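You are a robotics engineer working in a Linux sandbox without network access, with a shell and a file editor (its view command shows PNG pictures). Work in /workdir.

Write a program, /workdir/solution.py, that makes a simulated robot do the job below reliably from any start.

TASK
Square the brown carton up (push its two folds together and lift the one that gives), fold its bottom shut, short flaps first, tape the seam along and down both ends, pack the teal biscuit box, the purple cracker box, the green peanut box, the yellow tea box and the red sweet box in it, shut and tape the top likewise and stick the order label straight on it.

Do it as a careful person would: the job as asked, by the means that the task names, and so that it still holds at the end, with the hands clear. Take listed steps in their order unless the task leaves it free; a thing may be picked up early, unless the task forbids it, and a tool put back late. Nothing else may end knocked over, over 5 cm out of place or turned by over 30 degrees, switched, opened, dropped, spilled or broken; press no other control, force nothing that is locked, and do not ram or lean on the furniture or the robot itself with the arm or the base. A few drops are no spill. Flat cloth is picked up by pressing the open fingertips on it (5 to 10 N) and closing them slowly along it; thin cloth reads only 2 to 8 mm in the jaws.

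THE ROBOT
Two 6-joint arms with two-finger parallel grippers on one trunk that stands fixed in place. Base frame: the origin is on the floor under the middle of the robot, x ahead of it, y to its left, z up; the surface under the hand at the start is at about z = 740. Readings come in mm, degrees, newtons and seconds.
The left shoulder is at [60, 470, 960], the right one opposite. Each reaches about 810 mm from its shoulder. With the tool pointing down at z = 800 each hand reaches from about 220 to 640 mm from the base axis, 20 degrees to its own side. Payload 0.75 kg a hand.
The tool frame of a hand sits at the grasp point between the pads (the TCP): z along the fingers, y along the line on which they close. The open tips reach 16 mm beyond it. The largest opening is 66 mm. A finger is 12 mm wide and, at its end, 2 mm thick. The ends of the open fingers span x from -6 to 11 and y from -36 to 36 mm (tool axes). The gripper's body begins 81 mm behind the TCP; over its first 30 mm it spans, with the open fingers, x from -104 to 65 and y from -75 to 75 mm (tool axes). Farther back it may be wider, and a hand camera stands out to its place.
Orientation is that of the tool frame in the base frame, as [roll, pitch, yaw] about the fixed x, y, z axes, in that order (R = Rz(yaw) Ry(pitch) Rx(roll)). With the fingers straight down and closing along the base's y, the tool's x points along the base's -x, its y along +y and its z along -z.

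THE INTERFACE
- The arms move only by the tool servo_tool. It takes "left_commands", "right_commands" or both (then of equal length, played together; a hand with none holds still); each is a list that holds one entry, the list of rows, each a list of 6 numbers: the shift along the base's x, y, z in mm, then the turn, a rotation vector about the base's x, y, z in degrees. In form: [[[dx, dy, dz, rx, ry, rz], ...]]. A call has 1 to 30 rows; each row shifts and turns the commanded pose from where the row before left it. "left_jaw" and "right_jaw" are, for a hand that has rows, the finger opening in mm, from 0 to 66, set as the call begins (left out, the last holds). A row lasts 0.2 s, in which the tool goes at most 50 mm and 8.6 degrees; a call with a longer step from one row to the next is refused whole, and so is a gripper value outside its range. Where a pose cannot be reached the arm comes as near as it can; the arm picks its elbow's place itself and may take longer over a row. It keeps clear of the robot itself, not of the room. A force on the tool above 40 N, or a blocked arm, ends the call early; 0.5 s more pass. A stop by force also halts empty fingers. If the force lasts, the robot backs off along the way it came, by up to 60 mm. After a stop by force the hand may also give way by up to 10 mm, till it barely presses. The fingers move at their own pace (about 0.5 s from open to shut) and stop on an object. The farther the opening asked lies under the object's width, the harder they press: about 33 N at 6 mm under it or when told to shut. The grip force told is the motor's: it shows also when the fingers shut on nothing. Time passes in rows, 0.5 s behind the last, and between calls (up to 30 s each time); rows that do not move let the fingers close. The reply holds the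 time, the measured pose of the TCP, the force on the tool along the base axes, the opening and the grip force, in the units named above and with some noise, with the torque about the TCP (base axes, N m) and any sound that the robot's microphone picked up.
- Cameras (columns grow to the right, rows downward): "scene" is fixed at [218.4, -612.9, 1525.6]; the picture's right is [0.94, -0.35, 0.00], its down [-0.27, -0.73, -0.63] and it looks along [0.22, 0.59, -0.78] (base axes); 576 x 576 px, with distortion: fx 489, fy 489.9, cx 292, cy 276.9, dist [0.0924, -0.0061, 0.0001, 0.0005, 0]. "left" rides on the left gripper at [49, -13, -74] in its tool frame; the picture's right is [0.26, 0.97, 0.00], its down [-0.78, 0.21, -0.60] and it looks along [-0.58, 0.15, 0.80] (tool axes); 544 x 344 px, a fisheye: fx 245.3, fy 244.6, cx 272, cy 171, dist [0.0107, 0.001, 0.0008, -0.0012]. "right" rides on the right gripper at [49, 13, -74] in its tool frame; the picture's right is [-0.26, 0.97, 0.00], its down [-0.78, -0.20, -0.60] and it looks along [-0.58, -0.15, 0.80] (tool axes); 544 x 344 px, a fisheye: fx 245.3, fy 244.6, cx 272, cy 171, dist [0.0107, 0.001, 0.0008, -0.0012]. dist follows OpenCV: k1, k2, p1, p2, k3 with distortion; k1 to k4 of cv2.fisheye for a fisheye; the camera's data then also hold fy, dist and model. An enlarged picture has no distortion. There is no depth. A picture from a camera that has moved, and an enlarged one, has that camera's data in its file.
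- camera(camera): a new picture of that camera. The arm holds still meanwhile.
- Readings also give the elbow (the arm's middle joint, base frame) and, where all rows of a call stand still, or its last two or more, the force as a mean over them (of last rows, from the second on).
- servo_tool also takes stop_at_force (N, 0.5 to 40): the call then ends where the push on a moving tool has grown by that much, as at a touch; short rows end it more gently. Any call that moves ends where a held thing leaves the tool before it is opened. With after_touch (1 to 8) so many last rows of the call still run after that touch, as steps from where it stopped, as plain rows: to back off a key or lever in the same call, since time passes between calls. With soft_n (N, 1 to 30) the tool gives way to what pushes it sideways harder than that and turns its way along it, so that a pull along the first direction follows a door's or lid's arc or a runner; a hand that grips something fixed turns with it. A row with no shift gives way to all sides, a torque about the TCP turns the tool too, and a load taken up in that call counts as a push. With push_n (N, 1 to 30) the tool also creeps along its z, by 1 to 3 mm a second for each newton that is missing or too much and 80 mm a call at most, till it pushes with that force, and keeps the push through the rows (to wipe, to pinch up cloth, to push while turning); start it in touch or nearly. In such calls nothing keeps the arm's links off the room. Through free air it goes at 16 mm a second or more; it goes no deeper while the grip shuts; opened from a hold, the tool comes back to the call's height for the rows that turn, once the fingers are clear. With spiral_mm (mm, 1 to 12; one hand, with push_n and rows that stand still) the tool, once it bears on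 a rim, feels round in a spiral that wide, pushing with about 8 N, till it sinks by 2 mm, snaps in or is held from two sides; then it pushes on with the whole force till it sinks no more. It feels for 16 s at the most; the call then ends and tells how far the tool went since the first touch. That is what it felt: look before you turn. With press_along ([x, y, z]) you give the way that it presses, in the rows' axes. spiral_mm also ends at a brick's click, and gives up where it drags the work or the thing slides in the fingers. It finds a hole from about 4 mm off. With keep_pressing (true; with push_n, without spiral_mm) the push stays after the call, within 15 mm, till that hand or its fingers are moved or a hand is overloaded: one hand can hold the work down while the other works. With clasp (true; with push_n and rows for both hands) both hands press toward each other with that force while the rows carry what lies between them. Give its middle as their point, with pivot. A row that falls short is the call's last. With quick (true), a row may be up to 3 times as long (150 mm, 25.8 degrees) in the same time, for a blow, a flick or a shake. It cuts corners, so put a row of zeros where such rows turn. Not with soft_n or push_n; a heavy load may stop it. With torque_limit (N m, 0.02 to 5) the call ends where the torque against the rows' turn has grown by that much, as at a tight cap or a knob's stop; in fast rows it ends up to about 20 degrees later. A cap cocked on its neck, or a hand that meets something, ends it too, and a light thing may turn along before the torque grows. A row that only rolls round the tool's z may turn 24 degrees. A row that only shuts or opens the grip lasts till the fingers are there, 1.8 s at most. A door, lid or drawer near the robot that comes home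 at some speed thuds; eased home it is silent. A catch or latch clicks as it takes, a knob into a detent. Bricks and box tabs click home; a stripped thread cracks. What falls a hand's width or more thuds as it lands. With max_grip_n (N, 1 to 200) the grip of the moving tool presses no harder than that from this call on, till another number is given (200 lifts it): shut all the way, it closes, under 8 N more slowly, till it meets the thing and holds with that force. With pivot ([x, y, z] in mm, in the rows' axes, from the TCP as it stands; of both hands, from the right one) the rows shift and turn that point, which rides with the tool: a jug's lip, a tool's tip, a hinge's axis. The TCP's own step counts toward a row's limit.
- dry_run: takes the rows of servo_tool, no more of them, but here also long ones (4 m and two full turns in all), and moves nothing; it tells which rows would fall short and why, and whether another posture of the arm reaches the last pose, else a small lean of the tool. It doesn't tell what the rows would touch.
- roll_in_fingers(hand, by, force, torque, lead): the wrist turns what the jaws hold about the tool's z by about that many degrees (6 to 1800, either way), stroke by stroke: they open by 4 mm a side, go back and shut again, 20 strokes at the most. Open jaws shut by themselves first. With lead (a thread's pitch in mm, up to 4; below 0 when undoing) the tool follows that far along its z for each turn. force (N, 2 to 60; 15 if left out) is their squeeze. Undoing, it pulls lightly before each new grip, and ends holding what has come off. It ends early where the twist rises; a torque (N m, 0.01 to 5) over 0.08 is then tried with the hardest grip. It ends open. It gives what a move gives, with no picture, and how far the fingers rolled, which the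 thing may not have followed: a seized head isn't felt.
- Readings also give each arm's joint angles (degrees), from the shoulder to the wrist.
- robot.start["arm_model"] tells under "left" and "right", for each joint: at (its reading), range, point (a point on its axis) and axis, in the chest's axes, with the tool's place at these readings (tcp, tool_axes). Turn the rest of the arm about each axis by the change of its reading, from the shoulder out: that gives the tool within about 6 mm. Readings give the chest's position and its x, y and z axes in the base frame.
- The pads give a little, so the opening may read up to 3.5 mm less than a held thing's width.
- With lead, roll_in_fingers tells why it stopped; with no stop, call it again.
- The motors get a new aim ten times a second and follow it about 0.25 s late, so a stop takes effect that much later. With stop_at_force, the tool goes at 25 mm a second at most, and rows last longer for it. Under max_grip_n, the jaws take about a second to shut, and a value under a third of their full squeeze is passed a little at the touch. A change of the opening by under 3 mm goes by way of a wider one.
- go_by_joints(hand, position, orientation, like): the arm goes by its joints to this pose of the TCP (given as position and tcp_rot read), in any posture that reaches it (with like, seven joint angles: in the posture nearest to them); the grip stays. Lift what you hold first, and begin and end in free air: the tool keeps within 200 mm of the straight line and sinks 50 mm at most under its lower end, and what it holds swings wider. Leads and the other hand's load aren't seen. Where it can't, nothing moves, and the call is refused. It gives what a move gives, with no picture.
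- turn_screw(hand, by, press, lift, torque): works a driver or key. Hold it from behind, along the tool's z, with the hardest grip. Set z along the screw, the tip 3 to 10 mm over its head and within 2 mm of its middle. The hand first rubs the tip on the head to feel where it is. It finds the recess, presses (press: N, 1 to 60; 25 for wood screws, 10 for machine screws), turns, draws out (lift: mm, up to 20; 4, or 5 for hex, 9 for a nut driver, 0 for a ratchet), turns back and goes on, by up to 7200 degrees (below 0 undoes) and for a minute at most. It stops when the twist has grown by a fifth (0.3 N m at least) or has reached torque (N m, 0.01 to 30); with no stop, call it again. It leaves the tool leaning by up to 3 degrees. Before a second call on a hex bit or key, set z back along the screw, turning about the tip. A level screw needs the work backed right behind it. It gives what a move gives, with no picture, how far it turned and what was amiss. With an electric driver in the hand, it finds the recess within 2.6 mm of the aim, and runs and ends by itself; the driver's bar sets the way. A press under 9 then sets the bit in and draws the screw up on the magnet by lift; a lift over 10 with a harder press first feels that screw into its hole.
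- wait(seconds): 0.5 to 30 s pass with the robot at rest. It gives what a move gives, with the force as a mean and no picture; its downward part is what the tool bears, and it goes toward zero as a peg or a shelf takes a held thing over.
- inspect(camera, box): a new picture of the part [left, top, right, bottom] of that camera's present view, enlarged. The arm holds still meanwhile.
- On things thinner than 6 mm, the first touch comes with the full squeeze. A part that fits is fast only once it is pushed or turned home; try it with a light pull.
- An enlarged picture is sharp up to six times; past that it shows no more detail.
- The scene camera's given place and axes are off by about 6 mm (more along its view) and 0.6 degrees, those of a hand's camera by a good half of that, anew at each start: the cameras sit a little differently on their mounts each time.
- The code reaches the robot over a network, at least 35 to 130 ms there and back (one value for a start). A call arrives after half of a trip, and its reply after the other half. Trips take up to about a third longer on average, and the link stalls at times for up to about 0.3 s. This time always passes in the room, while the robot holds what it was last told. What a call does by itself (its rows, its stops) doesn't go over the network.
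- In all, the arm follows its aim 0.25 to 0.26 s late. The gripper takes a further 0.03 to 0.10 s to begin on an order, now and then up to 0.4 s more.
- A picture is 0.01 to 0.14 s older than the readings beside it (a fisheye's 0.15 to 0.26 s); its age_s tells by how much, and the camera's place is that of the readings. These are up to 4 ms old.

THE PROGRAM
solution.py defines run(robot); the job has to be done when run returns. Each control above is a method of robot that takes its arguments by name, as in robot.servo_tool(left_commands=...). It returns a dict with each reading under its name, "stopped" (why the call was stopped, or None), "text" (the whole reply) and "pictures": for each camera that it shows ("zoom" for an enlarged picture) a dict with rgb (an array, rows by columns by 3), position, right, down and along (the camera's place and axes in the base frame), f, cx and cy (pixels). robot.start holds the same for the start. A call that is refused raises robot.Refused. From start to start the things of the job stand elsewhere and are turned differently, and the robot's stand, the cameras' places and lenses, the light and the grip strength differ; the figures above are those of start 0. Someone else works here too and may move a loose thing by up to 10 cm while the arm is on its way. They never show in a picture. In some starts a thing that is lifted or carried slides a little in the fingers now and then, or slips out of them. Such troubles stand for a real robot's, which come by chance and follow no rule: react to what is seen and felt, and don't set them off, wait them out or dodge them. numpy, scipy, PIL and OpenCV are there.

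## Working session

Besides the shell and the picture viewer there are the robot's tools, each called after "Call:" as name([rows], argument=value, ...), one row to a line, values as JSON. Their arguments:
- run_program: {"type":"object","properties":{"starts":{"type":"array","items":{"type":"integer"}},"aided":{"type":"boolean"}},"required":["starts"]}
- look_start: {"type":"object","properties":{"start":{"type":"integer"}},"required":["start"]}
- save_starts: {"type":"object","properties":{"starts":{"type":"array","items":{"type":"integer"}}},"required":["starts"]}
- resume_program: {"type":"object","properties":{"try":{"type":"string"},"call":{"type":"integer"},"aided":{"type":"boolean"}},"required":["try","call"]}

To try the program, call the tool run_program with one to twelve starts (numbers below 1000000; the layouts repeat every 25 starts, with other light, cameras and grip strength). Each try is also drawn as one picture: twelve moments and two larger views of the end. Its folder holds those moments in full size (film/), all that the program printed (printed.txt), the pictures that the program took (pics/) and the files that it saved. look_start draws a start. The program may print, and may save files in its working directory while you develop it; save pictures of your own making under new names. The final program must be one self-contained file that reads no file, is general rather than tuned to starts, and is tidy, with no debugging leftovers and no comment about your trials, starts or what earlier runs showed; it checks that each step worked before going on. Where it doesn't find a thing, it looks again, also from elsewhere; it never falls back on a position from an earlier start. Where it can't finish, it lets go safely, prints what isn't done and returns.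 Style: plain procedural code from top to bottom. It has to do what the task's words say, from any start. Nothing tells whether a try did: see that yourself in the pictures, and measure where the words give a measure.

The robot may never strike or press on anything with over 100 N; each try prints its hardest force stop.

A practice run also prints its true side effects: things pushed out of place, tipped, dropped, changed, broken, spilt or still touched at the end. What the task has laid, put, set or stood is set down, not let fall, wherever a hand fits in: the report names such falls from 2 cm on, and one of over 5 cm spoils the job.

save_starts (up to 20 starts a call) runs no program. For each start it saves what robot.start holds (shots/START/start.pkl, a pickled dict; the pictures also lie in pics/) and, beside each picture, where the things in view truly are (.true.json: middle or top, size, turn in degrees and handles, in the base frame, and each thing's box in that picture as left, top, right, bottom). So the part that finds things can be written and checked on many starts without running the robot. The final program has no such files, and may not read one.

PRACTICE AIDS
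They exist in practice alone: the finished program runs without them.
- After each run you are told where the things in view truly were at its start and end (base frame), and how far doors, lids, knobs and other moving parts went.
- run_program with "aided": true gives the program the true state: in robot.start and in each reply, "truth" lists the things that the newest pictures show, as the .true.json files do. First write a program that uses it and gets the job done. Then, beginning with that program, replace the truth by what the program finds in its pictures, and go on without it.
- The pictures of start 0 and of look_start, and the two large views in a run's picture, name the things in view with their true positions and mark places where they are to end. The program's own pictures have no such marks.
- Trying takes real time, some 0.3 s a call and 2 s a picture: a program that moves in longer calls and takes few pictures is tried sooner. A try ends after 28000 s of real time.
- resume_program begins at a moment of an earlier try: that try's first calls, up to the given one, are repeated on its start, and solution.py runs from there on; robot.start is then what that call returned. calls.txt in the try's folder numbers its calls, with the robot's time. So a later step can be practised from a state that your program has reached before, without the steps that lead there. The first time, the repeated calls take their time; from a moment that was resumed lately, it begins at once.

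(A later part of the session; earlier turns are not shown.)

```bash
cd /workdir && cat src/15_room.py src/20_calib.py
```

```text
# ---------------------------------------------------------------- keeping clear of things

def block(T, size):
    return SimpleNamespace(pose=T, half=vec(*size) / 2)


def between(low, high):
    return block(pose((vec(*low) + high) / 2), vec(*high) - low)


def placed(T, blocks):
    return [block(T @ b.pose, 2 * b.half) for b in blocks]


def surface(blocks, step=17):
    """Points all over the blocks."""
    points = [np.zeros((0, 3))]
    for b in blocks:
        grid = np.array(list(itertools.product(*(np.linspace(-1, 1, math.ceil(2 * h / step) + 1) for h in b.half))))
        points.append(apply(b.pose, grid[(np.abs(grid) == 1).any(1)] * b.half))
    return np.vstack(points)


def furniture():
    poster = pose((810, 0, 850), frame((-0.87, 0, 0.49), (0, 1, 0)))
    return {"table": [between((255, -1500, TABLE - 100), (1000, 1500, TABLE))],
            "bench": [between((-300, -900, 0), (172, 900, 832))],
            "poster": placed(poster, [between((-130, -1500, -100), (260, 1500, 0))])}


def hand_blocks(arm):
    """The gripper's body with both cameras and the wrist, in the tool frame."""
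    return [between((-23, -75, -99), (19, 75, -75)), between((-40, -22, -135), (28, 22, -95)),
            block(pose((-90, 0, -116), ry(24)), (48, 50, 26)), between((-70, -12, -135), (-40, 12, -112)),
            block(pose((40, 13 * MIRROR[arm], -83)), (46, 22, 20)), between((-34, -34, -222), (34, 34, -135))]


@functools.cache
def hand_points(arm, jaw):
    fingers = [(x, side * (jaw / 2 + y), 16 - back) for back in range(0, 90, 8) for side in (-1, 1)
               for x in (-3 - min(0.38 * back, 26), 8 + min(0.27 * back, 18))
               for y in (0.07 * back, 2 + min(0.42 * back, 22))]
    return np.vstack([fingers, surface(hand_blocks(arm))])


def arm_blocks(arm, q, jaw, load=EMPTY):
    """The whole arm, in the base frame."""
    T, joints, axes = chain(arm, q)
    links = [block(pose((a + b) / 2, frame(b - a, axes[1])), (width, width, norm(b - a) + 40))
             for a, b, width in ((joints[1], joints[2], 90), (joints[2], joints[3], 60))]
    fingers = [between((-6 - x, -jaw / 2 - y, z - 30), (10 + x, jaw / 2 + y, z))
               for x, y, z in ((6, 10, 16), (16, 20, -14), (20, 24, -44))]
    return links + placed(T, hand_blocks(arm) + fingers + load.blocks)


def stacked(blocks):
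    poses = np.array([b.pose for b in blocks])
    return poses[:, :3, :3], np.einsum("bji,bj->bi", poses[:, :3, :3], poses[:, :3, 3]), np.array([b.half for b in blocks])


def obstacles(arm, ignore=()):
    other = ARMS[arm == "left"]
    room = {**S.room, other: arm_blocks(other, S.q[other], opening(other), S.load[other])}
    return stacked([b for name, blocks in room.items() if name not in ignore for b in blocks])


def distances(points, stack):
    """For each of the stacked blocks the distance of the nearest point; negative inside."""
    axes, centres, half = stack
    out = np.abs(points @ axes - centres[:, None]) - half[:, None]
    return (norm(np.maximum(out, 0)) + np.minimum(out.max(-1), 0)).min(1)


def free_round(name, blocks):
    """How far a thing would be from the others if it took up these blocks."""
    others = [b for thing, parts in S.room.items() if thing not in (name, "table") for b in parts]
    return distances(surface(blocks, 25), stacked(others)).min()


def clearance(arm, q, stack, jaw, load=EMPTY):
    T, joints, _ = chain(arm, q)
    points = apply(T, np.vstack([hand_points(arm, round(jaw)), load.points]))
    near = distances(points[::12], stack) < 110
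    hand = distances(points, [part[near] for part in stack]).min(initial=60)
    return min(hand, distances(np.linspace(joints[2], joints[3], 8), stack).min() - 32)


def follow(arm, q, way):
    """The joint angles along straight lines through the poses, or None where the arm cannot do that smoothly."""
    path = [q]
    for start, end in zip(way, way[1:]):
        step = difference(start, end)
        count = math.ceil(max(norm(step[:3]) / 25, norm(step[3:]) / 8, 1))
        for t in np.arange(1, count + 1) / count:
            path.append(nearest(arm, stepped(start, step * t), path[-1]))
            if path[-1] is None or np.abs(path[-1] - path[-2]).max() > 30:
                return None
    return path


def ease(path):
    """How far, in degrees, a path keeps from the joints' limits, the straight elbow and the straight wrist."""
    path = np.array(path)
    return min(margin(path), path[:, 2].min() - ELBOW_OFFSET - 12, 2 * np.abs(path[:, 4]).min() - 10)


def choose(arm, options, jaw, ignore=(), load=EMPTY, least=3):
    """The best of several options, each with a way of poses and a cost; None if the arm can follow none of them.

    The option is given its first and last joint angles and a score.
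    """
    stack, paths, best = obstacles(arm, ignore), [], None
    for option in options:
        for q in solutions(arm, option.way[0]):
            path = follow(arm, q, option.way) if ease([q]) > 4 else None
            if path and ease(path) > 4:
                paths.append((min(ease(path), 14) - 0.02 * (abs(q[3]) + abs(q[5]) / 2) - option.cost, path, option))
    for merit, path, option in sorted(paths, key=lambda entry: -entry[0]):
        if best and merit + 16 <= best.score:
            break
        room = 16
        for q in path[::-1]:
            room = min(room, clearance(arm, q, stack, jaw, load)) if room >= least else room
        if room >= least and (not best or merit + room > best.score):
            best = SimpleNamespace(**vars(option), first=path[0], last=path[-1], score=merit + room)
    return best


def option(way, cost=0.0, **more):
    return SimpleNamespace(way=way, cost=cost, **more)


def route(arm, target, jaw):
    """Joint angles to go through on the way to the target: the shortest clear way over a few likely postures."""
    stack, load, start = obstacles(arm), S.load[arm], S.q[arm]
    ends = [(forward(arm, q)[:3, 3], clearance(arm, q, stack, jaw, load)) for q in (start, target)]

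    def clear(q):
        T = forward(arm, q)
        wanted = min(26, *(room - 3 + 0.12 * norm(T[:3, 3] - at) for at, room in ends))
        return seated(T, load) and clearance(arm, q, stack, jaw, load) > wanted

    def length(a, b):
        return max(norm(forward(arm, a)[:3, 3] - forward(arm, b)[:3, 3]), 3.5 * np.abs(a - b).max())

    nodes, random = [start, target], np.random.default_rng(0)
    for q in (start, target):
        T = forward(arm, q)
        ways_out = [UP * 40, UP * 90, UP * 170, UP * 260, -T[:3, 2] * 50, UP * 80 - T[:3, 2] * 100]
        nodes += [nearest(arm, shifted(T, out), q) for out in ways_out]
    for _ in range(70):
        nodes.append(start + (target - start) * random.random() + random.normal((0, -20, 0, 0, 0, 0), (22, 20, 22, 30, 30, 30)))
    nodes = nodes[:2] + [q for q in nodes[2:] + [PARK] if q is not None and ease([q]) > 4 and abs(q[4]) > 20 and clear(q)]
    costs = np.array([[length(a, b) + 40 + 200 * (a[4] * b[4] < 0) for b in nodes] for a in nodes])
    proven = set()
    while True:
        before = dijkstra(costs, indices=1, return_predecessors=True)[1]
        if before[0] < 0:
            raise Trouble(f"the {arm} arm finds no clear way")
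        path = [0]
        while path[-1] != 1:
            path.append(before[path[-1]])
        for i, j in zip(path, path[1:]):
            steps = np.linspace(nodes[i], nodes[j], math.ceil(costs[i, j] / 18) + 1)[1:-1]
            if (i, j) not in proven and not all(map(clear, random.permutation(steps))):
                costs[i, j] = costs[j, i] = np.inf
                break
            proven.add((i, j))
        else:
            return [nodes[i] for i in path[1:]]


def run_way(arm, path, jaw=None, **options):
    """Like go, for a way on which nothing should stop the hand."""
    reason = go(arm, path, jaw, **options)
    if reason:
        raise Trouble(f"the {arm} arm was stopped: {reason}")


def both(left, right, **options):
    reason = move(left, right, **options)
    if reason:
        raise Trouble(f"the arms were stopped: {reason}")


def travel(arm, target, jaw=None, speed=38):
    """Takes the arm through free air to these joint angles. Through the straight wrist it has to go by its joints."""
    way = [S.q[arm]]
    for q in route(arm, target, max(opening(arm), jaw or 0)):
        last = way[-1]
        if last[4] * q[4] < 0:
            shares = sorted(np.clip((vec(-14, 14) - last[4]) / (q[4] - last[4]), 0, 1))
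            before, after = (last + (q - last) * share for share in shares)
            run_way(arm, way[1:] + [before], jaw, speed=speed, turn=speed / 5)
            by_joints(arm, servo_pose(arm, after, np.zeros(3), 0, 0), after)
            way = [after]
        way.append(q)
    run_way(arm, way[1:], jaw, speed=speed, turn=speed / 5)


def first_hit(eye, directions, blocks):
    """How far rays from the eye go till they meet one of the blocks."""
    reach, directions = np.full(directions.shape[:-1], 1e4, np.float32), np.float32(directions)
    for b in blocks:
        enter, leave = 0, reach
        for axis, half in zip(np.float32(b.pose[:3, :3].T), np.float32(b.half)):
            slope = 1 / (directions @ axis + 1e-9)
            middle, spread = np.float32((b.pose[:3, 3] - eye) @ axis) * slope, half * np.abs(slope)
            enter, leave = np.maximum(enter, middle - spread), np.minimum(leave, middle + spread)
        reach = np.where(enter < leave, enter, reach)
    return reach


def hidden(eye, points, blocks, short=4):
    """Which of the points one of the blocks hides from the eye."""
    return first_hit(eye, unit(points - eye), blocks) < norm(points - eye) - short


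def choose_parking(eye, middle):
    """Each arm is to fold up where it hides least of the table round this y from the fixed camera."""
    work = np.array(list(itertools.product(range(270, 660, 40), middle + np.arange(-420, 341, 40), (760, 930))), float)
    postures = [PARK + (turn, 0, 0, 0, 0, 0) for turn in (0, 20, -20, 40, -40, 55, -60, 70, 85)]
    S.parking = {arm: min(postures, key=lambda q: hidden(eye, work, arm_blocks(arm, q, 66)).sum() + abs(q[0] - PARK[0]) / 10)
                 for arm in ARMS}


def parked(arm):
    return np.abs(S.q[arm] - S.parking[arm]).max() < 1


def park(*arms):
    for arm in arms:
        if not parked(arm):
            travel(arm, S.parking[arm])


def withdraw(*arms):
    """After a mishap the hands stop pressing, rise clear of what they touch, and park."""
    for arm in arms:
        if not parked(arm):
            here = where(arm)
            ways = [[here, shifted(here, UP * up - here[:3, 2] * back)] for up, back in ((50, 10), (30, 40), (0, 50), (20, 0))]
            paths = filter(None, (follow(arm, S.q[arm], way) for way in ways))
            go(arm, next((path for path in paths if margin(path) > 0), [S.q[arm]]), speed=12)
    park(*arms)


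def approach(arm, options, jaw, what, ignore=(), least=3):
    """Takes the arm to the beginning of the best option and returns that."""
    best = choose(arm, options, jaw, ignore, S.load[arm], least)
    if not best:
        raise Trouble(f"the {arm} hand cannot get at {what}")
    travel(arm, best.first, None if S.load[arm].blocks else jaw)
    return best


def load_of(blocks, weight, centre, contact=FINGERTIP, seat=0):
    """What a hand carries, in its tool frame. With seat (1 or -1) its weight has to turn it that way round y."""
    return SimpleNamespace(blocks=blocks, points=surface(blocks, 22), weight=weight, centre=centre, contact=contact, seat=seat)


def seated(T, load):
    return load.seat * np.cross(T[:3, :3] @ load.centre, -UP * load.weight) @ T[:3, 1] > -90


# ---------------------------------------------------------------- cameras and their calibration

SURVEY = np.array([[29, 32, 60, 0, 86, 91], [79, 9, 124, -77, 73, 161], [56, -9, 141, -53, 79, 38],
                   [67, -4, 126, -80, 66, -12], [27, 29, 72, 32, 82, -8], [10, 37, 66, 59, 88, -140],
                   [-19, -21, 148, 75, 54, -38]], float)
TEXTURED_PLANES = ((pose((0, 0, 770)), (250, 760, -700, 420)),
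                   (pose((810, 0, 850), frame((-0.87, 0, 0.49), (0, 1, 0))), (-130, 160, -900, 400)))
OPEN_FINGERS = np.array([[(0, 116), (55, 124), (196, 94), (198, 132), (144, 242), (114, 320), (130, 344), (0, 344)],
                         [(349, 132), (332, 160), (351, 260), (356, 344), (544, 344), (534, 236), (505, 216), (470, 214)]])
SHUT_FINGERS = np.array([[(150, 150), (195, 150), (274, 114), (276, 150), (262, 240), (255, 320), (262, 344), (80, 344)],
                         [(274, 114), (262, 150), (264, 260), (264, 344), (450, 344), (425, 215), (405, 185), (360, 170)]])


def true_camera(view, offset, mount, scene_error):
    if view.camera == "scene":
        return stepped(view.given, scene_error)
    arm = view.camera
    local = inverse(forward(arm, view.q)) @ view.given
    return forward(arm, view.q + offset[arm]) @ stepped(local, mount[arm])


def as_view(camera, picture):
    u, _, vt = np.linalg.svd(np.column_stack([picture[k] for k in ("right", "down", "along")]))
    view = SimpleNamespace(camera=camera, rgb=np.ascontiguousarray(picture["rgb"]),
                           given=pose(picture["position"], u @ vt), model=picture.get("model"),
                           dist=picture.get("dist"), centre=vec(picture["cx"], picture["cy"]),
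                           focal=vec(picture["f"], picture.get("fy", picture["f"])),
                           q=None if camera == "scene" else read_joints(camera))
    view.pose = true_camera(view, S.offset, S.mount, S.scene_error)
    view.arms = [b for arm in ARMS if arm != camera for b in arm_blocks(arm, S.q[arm], opening(arm))]
    view.free, view.maps = np.ones(view.rgb.shape[:2], np.uint8), {}
    if view.model == "fisheye":
        free = cv2.circle(0 * view.free, (272, 171), 266, 1, -1)
        for finger in SHUT_FINGERS + (OPEN_FINGERS - SHUT_FINGERS) * opening(camera) / 66:
            cv2.fillPoly(free, [finger.astype(np.int32)], 0)
        view.free = free if camera == "left" else free[:, ::-1].copy()
    return view


def look(camera):
    return as_view(camera, call("camera", camera=camera)["pictures"][camera])


def distortion(view, r):
    """The factor by which the lens stretches the radius r."""
    if not view.model:
        return 1 + 0 * r
    k = view.dist if view.model == "fisheye" else (view.dist[0], view.dist[1], view.dist[4], 0)
    r2 = r * r
    return 1 + r2 * (k[0] + r2 * (k[1] + r2 * (k[2] + r2 * k[3])))


def project(view, points):
    """Picture coordinates; pixel (0, 0) has its middle at (0, 0)."""
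    x, y, z = np.float32(np.tensordot(view.pose[:3, :3].T, points, (1, -1)).T - view.pose[:3, 3] @ view.pose[:3, :3]).T
    across = np.sqrt(x * x + y * y) + 1e-6
    r = np.minimum(np.arctan2(across, z), 1.5)
    if view.model != "fisheye":
        r = np.tan(np.minimum(r, 1.1))
    scale = r * distortion(view, r) / across
    return np.stack([p * scale * f + c - 0.5 for p, f, c in zip((x, y), view.focal.tolist(), view.centre.tolist())], -1)


def local_rays(view, pixels):
    p = (np.asarray(pixels, float) + 0.5 - view.centre) / view.focal
    seen = r = norm(p) + 1e-9
    for _ in range(6):
        r = seen / distortion(view, r)
    angle = r if view.model == "fisheye" else np.arctan(r)
    return np.concatenate([p * (np.sin(angle) / seen)[..., None], np.cos(angle)[..., None]], -1)


def rays(view, pixels):
    return local_rays(view, pixels) @ view.pose[:3, :3].T


def sample(image, pixels, smooth=cv2.INTER_LINEAR):
    """The image's values at these places; zero outside it."""
    flat = pixels.reshape(-1, 2).astype(np.float32)
    padded = np.vstack([flat, np.zeros((1024 - len(flat) % 1024, 2), np.float32)]).reshape(-1, 1024, 2)
    values = cv2.remap(image, padded, None, smooth).reshape(-1, *image.shape[2:])
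    return values[:len(flat)].reshape(*pixels.shape[:-1], *image.shape[2:])


def plane_features(view, plane, extent, step=1.2):
    """Keypoints of the picture as it would look from straight above the plane."""
    x, y = np.meshgrid(np.arange(extent[0], extent[1], step), np.arange(extent[3], extent[2], -step))
    points = apply(plane, np.dstack([x, y, 0 * x]))
    pixels = project(view, points)
    flat = sample(cv2.cvtColor(view.rgb, cv2.COLOR_RGB2GRAY), pixels, cv2.INTER_CUBIC)
    usable = sample(view.free, pixels, cv2.INTER_NEAREST) * (unit(view.pose[:3, 3] - points) @ plane[:3, 2] > 0.3)
    sift = cv2.SIFT_create(1200, contrastThreshold=0.02)
    keys, marks = sift.detectAndCompute(flat, cv2.erode(usable, np.ones((7, 7))))
    if marks is None:
        keys, marks = [], np.zeros((0, 128), np.float32)
    at = (np.array([k.pt for k in keys]).reshape(-1, 2) - 0.25) * step
    points = apply(plane, np.column_stack([extent[0] + at[:, 0], extent[3] - at[:, 1], 0 * at[:, 0]]))
    return SimpleNamespace(points=points, rays=local_rays(view, project(view, points)),
                           marks=np.sqrt(marks / marks.sum(1, keepdims=True)), turns=vec(*[k.angle for k in keys]))


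def matched_points(views, features, strict):
    """Points seen in three or more views: for each sighting its view, its point's number, its ray and its place."""
    first = np.cumsum([0] + [len(f.points) for f in features])
    links = [np.zeros((0, 2), int)]
    for (i, a), (j, b) in itertools.combinations(enumerate(features), 2):
        if min(len(a.points), len(b.points)) < 5:
            continue
        alike = a.marks @ b.marks.T
        alike[norm(a.points[:, None] - b.points) > (60 if strict else 130)] = 0
        alike[np.abs(wrap(a.turns[:, None] - b.turns)) > 25] = 0
        if strict:
            A, B = views[i].pose, views[j].pose
            planes = unit(np.cross(A[:3, 3] - B[:3, 3], a.rays @ A[:3, :3].T))
            alike[np.abs(planes @ B[:3, :3] @ b.rays.T) > 0.015] = 0
        partner, (second, best) = alike.argmax(1), np.partition(alike, -2, axis=1)[:, -2:].T
        good = (alike.argmax(0)[partner] == np.arange(len(partner))) & (1 - best < 0.5 * (1 - np.maximum(second, 0.8)))
        if good.sum() >= 4:
            links.append(np.column_stack([first[i] + np.flatnonzero(good), first[j] + partner[good]]))
    links = np.vstack(links)
    label = connected_components(coo_matrix((np.ones(len(links)), links.T), shape=(first[-1],) * 2), False)[1]
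    kept = np.flatnonzero(np.bincount(label)[label] >= 3)
    return (np.searchsorted(first, kept, "right") - 1, label[kept],
            np.vstack([f.rays for f in features])[kept], np.vstack([f.points for f in features])[kept])


def adjust(views, bundle, heights=None):
    """Fits joint offsets, camera mounts and points to the sightings. Returns the sightings' errors in pixels."""
    def cameras(x, among):
        return [true_camera(v, dict(zip(ARMS, (x[:6], x[6:12]))), dict(zip(ARMS, (x[12:18], x[18:24]))), x[24:])
                for v in among]

    spread = np.r_[[1, 1, 1, 3, 3, 3] * 2, [2.5, 2.5, 2.5, 0.3, 0.3, 0.3] * 2, [8, 8, 8, 0.6, 0.6, 0.6]] / 2
    x = np.concatenate([*S.offset.values(), *S.mount.values(), S.scene_error])
    view_of, point_of, points = bundle.view, bundle.point, bundle.points
    side = unit(np.cross(bundle.rays, (0, 1, 0)))
    sides = np.stack([side, np.cross(bundle.rays, side)], 1) * 245
    for n in range(18):
        poses = np.array(cameras(x, views))
        moves = np.array([[difference(a, b) * 100 for a, b in zip(poses, cameras(x + 0.01 * e, views))]
                          for e in np.eye(30)]).transpose(1, 2, 0)
        axes = np.einsum("nij,nkj->nki", poses[view_of, :3, :3], sides)
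        line = points[point_of] - poses[view_of, :3, 3]
        miss = np.einsum("nki,ni->nk", axes, unit(line))
        weight = (1 + (norm(miss) / max(0.7, 20 * 0.6 ** n)) ** 2) ** (-0.5 if n < 7 else -1)
        by_point = (axes - miss[..., None] * unit(line)[:, None]) * (weight / norm(line))[:, None, None]
        by_turn = np.radians(np.cross(axes, unit(line)[:, None])) * weight[:, None, None]
        by_x = np.concatenate([-by_point, by_turn], 2) @ moves[view_of]
        errors = miss * weight[:, None]
        own, mixed = np.tile(np.eye(3) * 1e-5, (len(points), 1, 1)), np.zeros((len(points), 3, 30))
        pull = np.zeros((len(points), 3))
        np.add.at(own, point_of, by_point.transpose(0, 2, 1) @ by_point)
        np.add.at(mixed, point_of, by_point.transpose(0, 2, 1) @ by_x)
        np.add.at(pull, point_of, np.einsum("nki,nk->ni", by_point, errors))
        if heights is not None:
            known = heights > 0
            own[known, 2, 2] += 0.5
            pull[known, 2] += 0.5 * (points[known, 2] - heights[known])
        own = np.linalg.inv(own)
        flat = by_x.reshape(-1, 30)
        normal = flat.T @ flat + np.diag(spread ** -2.0) - mixed.reshape(-1, 30).T @ (own @ mixed).reshape(-1, 30)
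        slope = flat.T @ errors.ravel() + x / spread ** 2 - np.einsum("nij,ni->j", own @ mixed, pull)
        step = -np.linalg.solve(normal, slope)
        x = x + step
        points -= np.einsum("nij,nj->ni", own, pull + mixed @ step)
    S.offset, S.mount, S.scene_error = dict(zip(ARMS, (x[:6], x[6:12]))), dict(zip(ARMS, (x[12:18], x[18:24]))), x[24:]
    for view, T in zip(views, cameras(x, views)):
        view.pose = T
    return norm(miss)


def calibrate(views):
    """Finds the joints' zero errors and the cameras' true places from what the views have in common."""
    features = [[plane_features(view, *plane) for view in views] for plane in TEXTURED_PLANES]
    for strict in (False, True):
        found = [matched_points(views, of_plane, strict) for of_plane in features]
        labels = np.concatenate([2 * f[1] + k for k, f in enumerate(found)])
        view_of, _, directions, places = (np.concatenate(part) for part in zip(*found))
        point_of = np.unique(labels, return_inverse=True)[1]
        if len(point_of) < 200:
            raise Trouble("the pictures have too little in common to calibrate the arms")
        points = np.array([np.median(places[point_of == k], 0) for k in range(point_of.max() + 1)])
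        bundle = SimpleNamespace(view=view_of, point=point_of, rays=directions, points=points)
        bundle.errors = adjust(views, bundle)
    return bundle


def survey(middle):
    """Pictures of the table, whose things lie round this y, from both hands in very different postures."""
    views, turn = [], vec(np.clip(-middle / 10, -5, 25), 0, 0, 0, 0, 0)
    for q in SURVEY:
        both(q + turn, q - turn, speed=45, turn=8, jaws=dict.fromkeys(ARMS, 66), hold=1)
        views += [look(arm) for arm in ARMS]
    both(*S.parking.values(), speed=45, turn=8)
    return views + [S.scene]


def close_up(point, size):
    """An enlarged picture from the fixed camera of a place that is this wide."""
    half = min(size / 2 * S.scene.focal[0] / norm(point - S.scene.pose[:3, 3]), 287)
    u, v = np.clip(project(S.scene, point), half, 576 - half)
    box = [int(u - half), int(v - half), int(u + half), int(v + half)]
    return as_view("scene", call("inspect", camera="scene", box=box)["pictures"]["zoom"])


def views_of(point, size):
    """New pictures from those cameras that have the place in sight."""
    views = []
    for arm in ARMS:
        x, y, z = apply(inverse(where(arm)), point) - (49, 0, -74)
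        if norm((x, y, z)) < 620 and unit((x, y, z)) @ (-0.58, -0.15 * MIRROR[arm], 0.8) > 0.55:
            views.append(look(arm))
    return views + [close_up(point, size)]


def viewing_options(arm, point, normal):
    """Poses in which the hand's camera has a free view of a point on a surface that faces this way."""
    options, camera, things = [], vec(49, 13 * MIRROR[arm], -74), [b for blocks in S.room.values() for b in blocks]
    for towards, tilt, roll, distance in itertools.product(range(-180, 180, 30), (10, 30, 50), (0, 180), (210, 290)):
        R = aim(towards, tilt, roll)
        sight = R @ unit((-0.42, -0.11 * MIRROR[arm], 0.9))
        if -sight @ normal > 0.45 and not hidden(point - sight * distance, point[None], things, 25)[0]:
            options.append(option([tip(point - sight * distance, R, camera)], 25 * (1 + sight @ normal) + distance / 40))
    return options


def peer(point, normal, arms=ARMS):
    """Pictures of the point from nearby: one, from the empty hand that gets the best view of it, or none."""
    ranked = [(best.score, arm, best.first) for arm in arms
              if not S.load[arm].blocks and (best := choose(arm, viewing_options(arm, point, normal), 66, least=14))]
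    if not ranked:
        return []
    _, arm, q = max(ranked)
    travel(arm, q, 66)
    call("wait", seconds=0.5)
    return [look(arm)]
```

```bash
cd /workdir && cat src/30_things.py src/33_match.py src/35_find.py
```

```text
# ---------------------------------------------------------------- the things
# A standing carton's frame lies on the table under its middle: u (x) along it to the left, v (y) towards the robot.

HALF_LONG, HALF_WIDE, HEIGHT, CARD, FLAP = 113.5, 78.5, 115, 3.5, 76
LEGS = 74  # how much higher it stands while it is bottom up, on its open top flaps
RIGHT_END, LEFT_END, NEAR, FAR = range(4)
SIDES = ((180, 111.75, 109, 144), (0, 111.75, 109, 144), (90, 76.75, 113, 214), (-90, 76.75, 113, 214))  # way out, reach, hinge height, width
BOXES = {"teal": vec(115, 50, 36), "green": vec(90, 45, 34), "yellow": vec(80, 52, 42),
         "purple": vec(110, 48, 40), "red": vec(70, 40, 26)}  # in the best order for packing
LABEL, LABEL_HEIGHT = vec(114, 76), 815
ROLL, ROLLER, ROLLER_RADIUS, GUN_HEIGHT = vec(35.5, 8.5, 0), vec(141.5, -50.5, 0), 12, 769
GUN = [block(pose(ROLL - UP * 2, rz(a)), (106, 42, 54)) for a in (0, 45, 90, 135)] + [
    between((-154, -28, -15), (-33, -7, 15)), between((129, -62, -29), (153, -24, 29)), between((60, -55, -29), (135, -20, 25))]


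def on_table(x, y, turn, height=0):
    return pose((x, y, TABLE + height), rz(turn))


def turn_of(T):
    return heading(T[:3, 0])


def standing(W, legs, flaps=(0, 0, 0, 0)):
    return SimpleNamespace(pose=W, legs=legs, flaps=list(flaps))


def flap_frame(carton, side, angle):
    """On the middle of a flap's hinge: x out of its outer face, z towards its free edge."""
    way_out, reach, height, _ = SIDES[side]
    return carton.pose @ pose(UP * (carton.legs + height), rz(way_out)) @ pose((reach, 0, 0), ry(-angle))


def carton_blocks(carton):
    blocks = [block(carton.pose @ pose(UP * (carton.legs + CARD), ry(90)), (2 * CARD, 2 * HALF_WIDE, 2 * HALF_LONG))]
    for side, angle in enumerate(carton.flaps):
        height, width = carton.legs + SIDES[side][2], SIDES[side][3]
        blocks.append(block(flap_frame(carton, side, 0) @ pose(-UP * height / 2), (CARD, width + 13, height)))
        blocks.append(block(flap_frame(carton, side, angle) @ pose(UP * FLAP / 2), (CARD, width, FLAP)))
    return blocks


def note_carton(carton):
    S.carton, S.room["carton"] = carton, carton_blocks(carton)
    return carton


def note_box(name, T):
    S.boxes[name], S.room[name] = T, [block(T, S.sizes[name])]
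    return T


def note_gun(G):
    S.gun, S.room["gun"] = G, placed(G, GUN)
    return G


def note_neighbours(G):
    """The things of another job stand to the right of the gun: a low tray in front, taller parts behind it."""
    y = G[1, 3]
    S.room["neighbours"] = [between((200, -1200, 700), (900, y - 90, 792)), between((480, -1200, 700), (900, y - 108, 862))]


def note_label(L):
    """The label's frame has x along it, away from the end that overhangs the feeder."""
    S.label, S.room["feeder"] = L, placed(L, [between((-36, -58, -75), (88, 58, 0)), between((-57, -38, -2), (0, 38, 0))])
    return L


def tube_blocks(tube):
    """The four walls of the lying carton and their flaps, each with x outwards."""
    rise = vec(0, -cos(tube.angle), sin(tube.angle)) * 150
    corners, blocks = [vec(0, 110, CARD), vec(0, -110, CARD), vec(0, -110, CARD) + rise, vec(0, 110, CARD) + rise], []
    for a, b in zip(corners, corners[1:] + corners[:1]):
        wall = tube.pose @ pose((a + b) / 2, frame((1, 0, 0), a - b))
        for along, length, slit in ((0, HEIGHT - 8, 0), (-92.5, 78, 6), (92.5, 78, 6)):
            blocks.append(block(wall @ pose((CARD / 2, 0, along)), (CARD, norm(b - a) - slit, length)))
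    return blocks


def lying(T, angle):
    return SimpleNamespace(pose=T, angle=angle)


def note_tube(tube):
    S.tube, S.room["carton"] = tube, tube_blocks(tube)
    return tube


# ---------------------------------------------------------------- matching a model of a thing to pictures

WOOD = vec(170, 138, 99)
HUES = {"teal": (183, 24, 0.10), "green": (120, 50, 0.07), "yellow": (48, 12, 0.20), "purple": (334, 25, 0.08),
        "red": (5, 15, 0.18), "tape": (29, 12, 0.48), "card": (31, 12, 0.16)}  # hue, its tolerance, least saturation
BUDGET, BEAM = 250000, 6


def balance_colours(views, middle):
    """Each camera's gains are to give the table the colour of its wood."""
    table = np.array(list(itertools.product(range(280, 640, 15), middle + np.arange(-300, 301, 15), [TABLE])))
    colours = {view.camera: [] for view in views}
    for view in views:
        pixels = project(view, table)
        colours[view.camera].extend(sample(view.rgb, pixels)[sample(view.free, pixels, cv2.INTER_NEAREST) > 0])
    S.gains = {camera: WOOD / np.median(seen, 0) for camera, seen in colours.items()}


def picture_map(view, kind, shrink):
    """For the picture, shrunk by this factor: its edges' structure tensor, or how much each pixel has of a colour."""
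    def ramp(values, low, high):
        return np.clip((values - low) / (high - low), 0, 1)

    def shrunk(image):
        return cv2.GaussianBlur(cv2.resize(image, None, fx=1 / shrink, fy=1 / shrink, interpolation=cv2.INTER_AREA), (0, 0), 0.8)

    if (kind, shrink) in view.maps:
        return view.maps[kind, shrink]
    rgb = np.float32(view.rgb * S.gains[view.camera])
    if kind == "edges":
        logs = np.log(shrunk(rgb) + 25)
        logs = 2.5 * logs - 1.5 * logs.mean(2, keepdims=True)
        gx, gy = (cv2.Sobel(logs, cv2.CV_32F, *axis, scale=1 / 8) for axis in ((1, 0), (0, 1)))
        image = np.dstack([(gx * gx).mean(2), (gx * gy).mean(2), (gy * gy).mean(2)])
        if shrink > 1:
            image = 0.4 * image + 0.5 * shrink * shrunk(picture_map(view, kind, 1))
    else:
        hue, saturation, value = cv2.split(cv2.cvtColor(cv2.GaussianBlur(rgb, (0, 0), 0.8), cv2.COLOR_RGB2HSV))
        saturation *= value / (value + 25)
        if kind in HUES:
            middle, tolerance, least = HUES[kind]
            image = shrunk(ramp(np.abs(wrap(hue - middle)), tolerance, 0.6 * tolerance) * ramp(saturation, least, least + 0.08))
        else:
            image = shrunk(ramp(saturation, 0.28, 0.18) * (ramp(value, 120, 170) if kind == "white" else ramp(value, 135, 95)))
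    view.maps[kind, shrink] = image
    return image


def line(a, b, step=7):
    """Marks on an edge: pairs of points a millimetre apart."""
    count = math.ceil(norm(b - a) / step)
    points = a + (b - a) * ((np.arange(count) + 0.5) / count)[:, None]
    return np.stack([points, points + unit(b - a)], 1)


def outline(blocks, step=7):
    corners = np.array(list(itertools.product((-1, 1), repeat=3)))
    return np.vstack([line(*apply(b.pose, np.array([p, q]) * b.half), step) for b in blocks
                      for p, q in itertools.combinations(corners, 2) if (p != q).sum() == 1 and norm((p - q) * b.half) > 9])


def rectangle(T, half, step):
    corners = apply(T, [(x * half[0], y * half[1], 0) for x, y in ((1, 1), (-1, 1), (-1, -1), (1, -1), (1, 1))])
    return np.vstack([line(a, b, step) for a, b in itertools.pairwise(corners)])


def ring(middle, radius, count=36):
    return np.array([[middle + rz(a + da)[:, 0] * radius for da in (0, 57 / radius)] for a in np.arange(count) * 360 / count])


def model_of(blocks, edges, *patches):
    """What a thing looks like. A patch is a colour, what a point is worth with that colour and without it, and the points."""
    parts = [("edges", (0.75, -0.25), edges)] + [(kind, worth, points[:, None]) for kind, worth, points in patches]
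    return SimpleNamespace(blocks=blocks, parts=parts)


def depth_map(view, blocks):
    """How far a quarter-size picture sees before the fingers, an arm or one of the blocks gets in the way."""
    if "depth" not in view.maps:
        free = view.free[2::4, 2::4]
        directions = local_rays(view, np.dstack(np.meshgrid(*(np.arange(n) * 4 + 1.5 for n in free.shape[::-1]))))
        view.maps["depth"] = directions, free * first_hit(np.zeros(3), directions, placed(inverse(view.pose), view.arms))
    directions, depth = view.maps["depth"]
    return np.float32(np.minimum(depth, first_hit(np.zeros(3), directions, placed(inverse(view.pose), blocks))))


def sights_of(views, name, more=()):
    """The views, each with how far it sees among the things other than this one and more blocks."""
    others = [b for thing, blocks in S.room.items() if thing not in (name, "table", "bench", "poster", "neighbours") for b in blocks]
    return [SimpleNamespace(view=view, depth=depth_map(view, [*others, *more]) + 5) for view in views]


def evidence(sight, model, poses, blur, every=1, first=0):
    """For each part of the model, in each of the poses: how well each of its marks shows, and whether it is in sight."""
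    view, found = sight.view, []
    eyes = np.einsum("ni,nij->nj", view.pose[:3, 3] - poses[:, :3, 3], poses[:, :3, :3])[:, None]
    shrink = 2 ** int(np.clip(round(math.log2(blur * view.focal[0] / np.median(norm(eyes)) / 2)), 0, 3))
    for kind, _, marks in model.parts:
        marks = marks[first % every::every]
        pixels = project(view, marks.reshape(-1, 3) @ poses[:, :3, :3].transpose(0, 2, 1) + poses[:, None, :3, 3])
        pixels, distance = pixels.reshape(len(poses), *marks.shape[:2], 2), norm(marks[:, 0] - eyes)
        at = pixels[:, :, 0] + 0.5
        clear = (sample(sight.depth, at / 4 - 0.5, cv2.INTER_NEAREST) > distance) & ~hidden(eyes, marks[:, 0], model.blocks, 2)
        shows = sample(picture_map(view, kind, shrink), at / shrink - 0.5)
        if kind == "edges":
            (c, s), (xx, xy, yy) = np.moveaxis(pixels[:, :, 1] - pixels[:, :, 0], -1, 0), np.moveaxis(shows, -1, 0)
            along = np.abs(xx * c * c + 2 * xy * c * s + yy * s * s) / (c * c + s * s + 1e-9)
            across = np.maximum(np.sqrt(np.abs(xx + yy - along)) - 2 * np.sqrt(along), 0)
            shows = across / (across + 0.025)
        found.append((shows, clear))
    return found


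def scores(sights, model, poses, blur):
    every = math.ceil(len(sights) * len(poses) * sum(len(marks) for *_, marks in model.parts) / BUDGET)
    return every * sum(((without + (worth - without) * shows) * clear).sum(1) for k, sight in enumerate(sights)
                       for (_, (worth, without), _), (shows, clear) in zip(model.parts, evidence(sight, model, poses, blur, every, k)))


def appraise(sights, model, T):
    """For each part of the model in this pose: how well it shows on average, and how many times over it is in sight."""
    parts = zip(*(evidence(sight, model, T[None], 2) for sight in sights))
    return [vec(np.sum(shows * clear) / max(np.sum(clear), 1), np.sum(clear) / clear.shape[-1])
            for shows, clear in (map(np.array, zip(*part)) for part in parts)]


def fit(sights, model, guess, span, step=14, plane=None):
    """The model's best pose within span (x, y, turn) of the guess, moving it in the plane, by default the guess's own x and y."""
    plane = guess if plane is None else plane

    def poses(moves):
        T, c, s = np.tile(np.eye(4), (len(moves), 1, 1)), np.cos(np.radians(moves[:, 2])), np.sin(np.radians(moves[:, 2]))
        T[:, :2, 3], T[:, 0, 0], T[:, 0, 1], T[:, 1, 0], T[:, 1, 1] = moves[:, :2], c, -s, s, c
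        return plane @ T @ inverse(plane) @ guess

    steps = step * vec(1, 1, 57 / norm(model.parts[0][2][:, 0, :2]).max())
    moves = np.array(list(itertools.product(*(np.arange(-n, n + 1) for n in np.round(span / steps))))) * steps
    while len(moves) > 600:
        moves = moves[np.argsort(-scores(sights, model, poses(moves), step))[:len(moves) // 4]]
    for level in itertools.count():
        merit = scores(sights, model, poses(moves), steps[0])
        best = moves[np.argsort(-merit)[:max(2, 3 * BEAM >> level)]]
        if steps[0] < 1:
            return SimpleNamespace(pose=poses(best)[0], score=merit.max(), parts=appraise(sights, model, poses(best)[0]))
        steps /= 2
        nearby = np.array(list(itertools.product((-1, 0, 1), repeat=3)))
        moves = np.unique(np.round(best[:, None] / steps + nearby).reshape(-1, 3), axis=0) * steps


# ---------------------------------------------------------------- finding the things

NEARBY, ANYWHERE = vec(112, 112), vec(240, 600)


def grid(xs, ys, z=0.0):
    return np.array(list(itertools.product(xs, ys, [z])), float)


def box_model(name, size):
    body = [block(np.eye(4), size)]
    skin = np.vstack([surface([block(np.eye(4), size - 8 * (np.arange(3) != k))], 11) for k in range(3)])
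    skin = skin[(np.abs(skin) > size / 2 - 1).any(1) & (skin[:, 2] > 1 - size[2] / 2)]
    return model_of(body, outline(body, 5), (name, (0.75, -0.25), skin), ("card", (-0.4, 0.05), skin))


def label_model(on_feeder=True):
    paper = [block(np.eye(4), (*LABEL, 0.2))]
    white = ("white", (0.4, -0.3), grid(np.linspace(-52, 52, 9), np.linspace(-34, 34, 6), 0.1))
    dark = ("dark", (0.5, -0.5), np.vstack([grid(np.linspace(-15, 75, 9), (-47, 47)), grid((66, 76), np.linspace(-36, 36, 6))]))
    return model_of(paper, outline(paper, 6), *[white, dark][:1 + on_feeder])


def gun_model():
    top, handle = ROLL + UP * 23, GUN[4]
    edges = np.vstack([ring(top, 54, 48), ring(top, 38, 48), outline([handle], 8)])
    red = np.vstack([ring(top, 31, 16)[:, 0], ring(top, 20, 8)[:, 0], grid(np.linspace(-145, -42, 12), (-22, -13), 15)])
    return model_of([handle, *(block(b.pose, (100, 41, 48)) for b in GUN[:4])], edges, ("red", (1, -0.5), red))


def card_model(blocks):
    """Sheets of card, each with x outwards."""
    faces = [b.pose @ pose((b.half[0], 0, 0)) for b in blocks]
    edges = np.vstack([rectangle(T @ pose(R=ry(90)), b.half[[2, 1]], 9) for T, b in zip(faces, blocks)])
    return model_of(blocks, edges, ("card", (0.03, -0.3), surface(blocks, 45)))


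def best_of(fits):
    return max(fits, key=lambda found: found.score)


def fit_box(views, name, guess, span):
    """The box may lie flat or on its long side."""
    sights, sizes = sights_of(views, name), [BOXES[name], BOXES[name][[0, 2, 1]]]
    fits = [fit(sights, box_model(name, size), on_table(*guess[:2, 3], turn_of(guess), size[2] / 2), (*span, 90)) for size in sizes]
    for found, size, favour in zip(fits, sizes, (1, 0.9)):
        found.size, found.score = size, found.score * favour
    return best_of(fits)


def fit_tube(views, guess, span, angles=(2, 25, 50, 70, 88)):
    sights = sights_of(views, "carton")

    def at(angle, T, span, step=20):
        return SimpleNamespace(angle=angle, **vars(fit(sights, card_model(tube_blocks(lying(np.eye(4), angle))), T, span, step)))

    best = best_of(at(angle, guess, (*span, 32)) for angle in angles)
    for change in (8, 4, 2):
        best = best_of([best] + [at(best.angle + c, best.pose, (10, 10, 2), 5) for c in (-change, change) if best.angle + c >= 7])
    return best


def flap_angle(views, carton, side):
    """The angle at which the flap shows best; the expected one where the pictures do not tell."""
    rest = [b for k, b in enumerate(carton_blocks(carton)) if k != 2 + 2 * side]
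    flap = [block(pose(UP * FLAP / 2), (CARD, SIDES[side][3], FLAP))]
    edges, angles = outline(flap, 6), np.arange(-30, 141, 2)
    model = model_of(flap, edges[edges[:, 0, 2] > 15], ("card", (0, -0.3), surface(flap, 25)))
    merit = scores(sights_of(views, "carton", rest), model, np.array([flap_frame(carton, side, a) for a in angles]), 3)
    return angles[np.argmax(merit - np.minimum(np.abs(angles - carton.flaps[side]) / 8, 4))]


def fit_carton(views, guess, span):
    model = card_model(carton_blocks(standing(np.eye(4), guess.legs, guess.flaps)))
    return SimpleNamespace(legs=guess.legs, flaps=list(guess.flaps), **vars(fit(sights_of(views, "carton"), model, guess.pose, (*span, 28))))


def surface_heights(points):
    """The true heights of those of the calibration's points that lie on the table or on top of a thing; 0 for the others."""
    heights = np.where((points[:, 0] < 680) & (points[:, 1] > S.gun[1, 3] - 50), TABLE, 0)
    for b in [S.room[name][0] for name in (*BOXES, "feeder")] + [S.room["feeder"][1], *S.room["carton"]]:
        inside = (np.abs(apply(inverse(b.pose), points)[:, :2]) < b.half[:2]).all(1)
        heights[inside] = np.maximum(heights[inside], b.pose[2, 3] + b.half[2])
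    return heights * (np.abs(points[:, 2] - heights) < 9)


def place_everything(views, anywhere):
    def start(noted, height):
        return (on_table(500, -130, 0, height), ANYWHERE) if anywhere else (noted(), vec(40, 40))

    out = {}
    T, span = start(lambda: S.label, LABEL_HEIGHT - TABLE)
    out['label'] = fit(sights_of(views, "feeder"), label_model(), T, (*span, 36)); note_label(out['label'].pose)
    T, span = start(lambda: S.gun, GUN_HEIGHT - TABLE)
    out['gun'] = fit(sights_of(views, "gun"), gun_model(), T, (*span, 40)); note_gun(out['gun'].pose)
    for name in BOXES:
        out[name] = found = fit_box(views, name, *start(lambda: S.boxes[name], 0))
        S.sizes[name] = found.size
        note_box(name, found.pose)
    out['tube'] = fit_tube(views, *start(lambda: S.tube.pose, 0), (2,)); note_tube(out['tube'])
    return out


def tape_shows(view, carton, face, start, end):
    """How strongly a band of the tape's width stands out on a face (x along the seam, z outwards); None if it is not in sight."""
    across = np.arange(-60, 61, 3)
    points = apply(face, grid(np.linspace(start, end, 6), across))
    pixels, eye = project(view, points), view.pose[:3, 3]
    depth = sample(sights_of([view], "carton")[0].depth, pixels / 4 - 0.375, cv2.INTER_NEAREST)
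    if unit(eye - face[:3, 3]) @ face[:3, 2] < 0.2 or (depth < norm(points - eye)).mean() > 0.1:
        return None
    logs = np.median(np.log(sample(view.rgb, pixels) + 20.0).reshape(6, -1, 3), 0)
    logs = 2.5 * logs - 1.5 * logs.mean(1, keepdims=True)

    def step_at(v):
        return logs[(across > v + 3) & (across < v + 16)].mean(0) - logs[(across < v - 3) & (across > v - 16)].mean(0)

    return max(np.sqrt(max(0, -step_at(v - 24) @ step_at(v + 24))) for v in range(-15, 16, 3))
```

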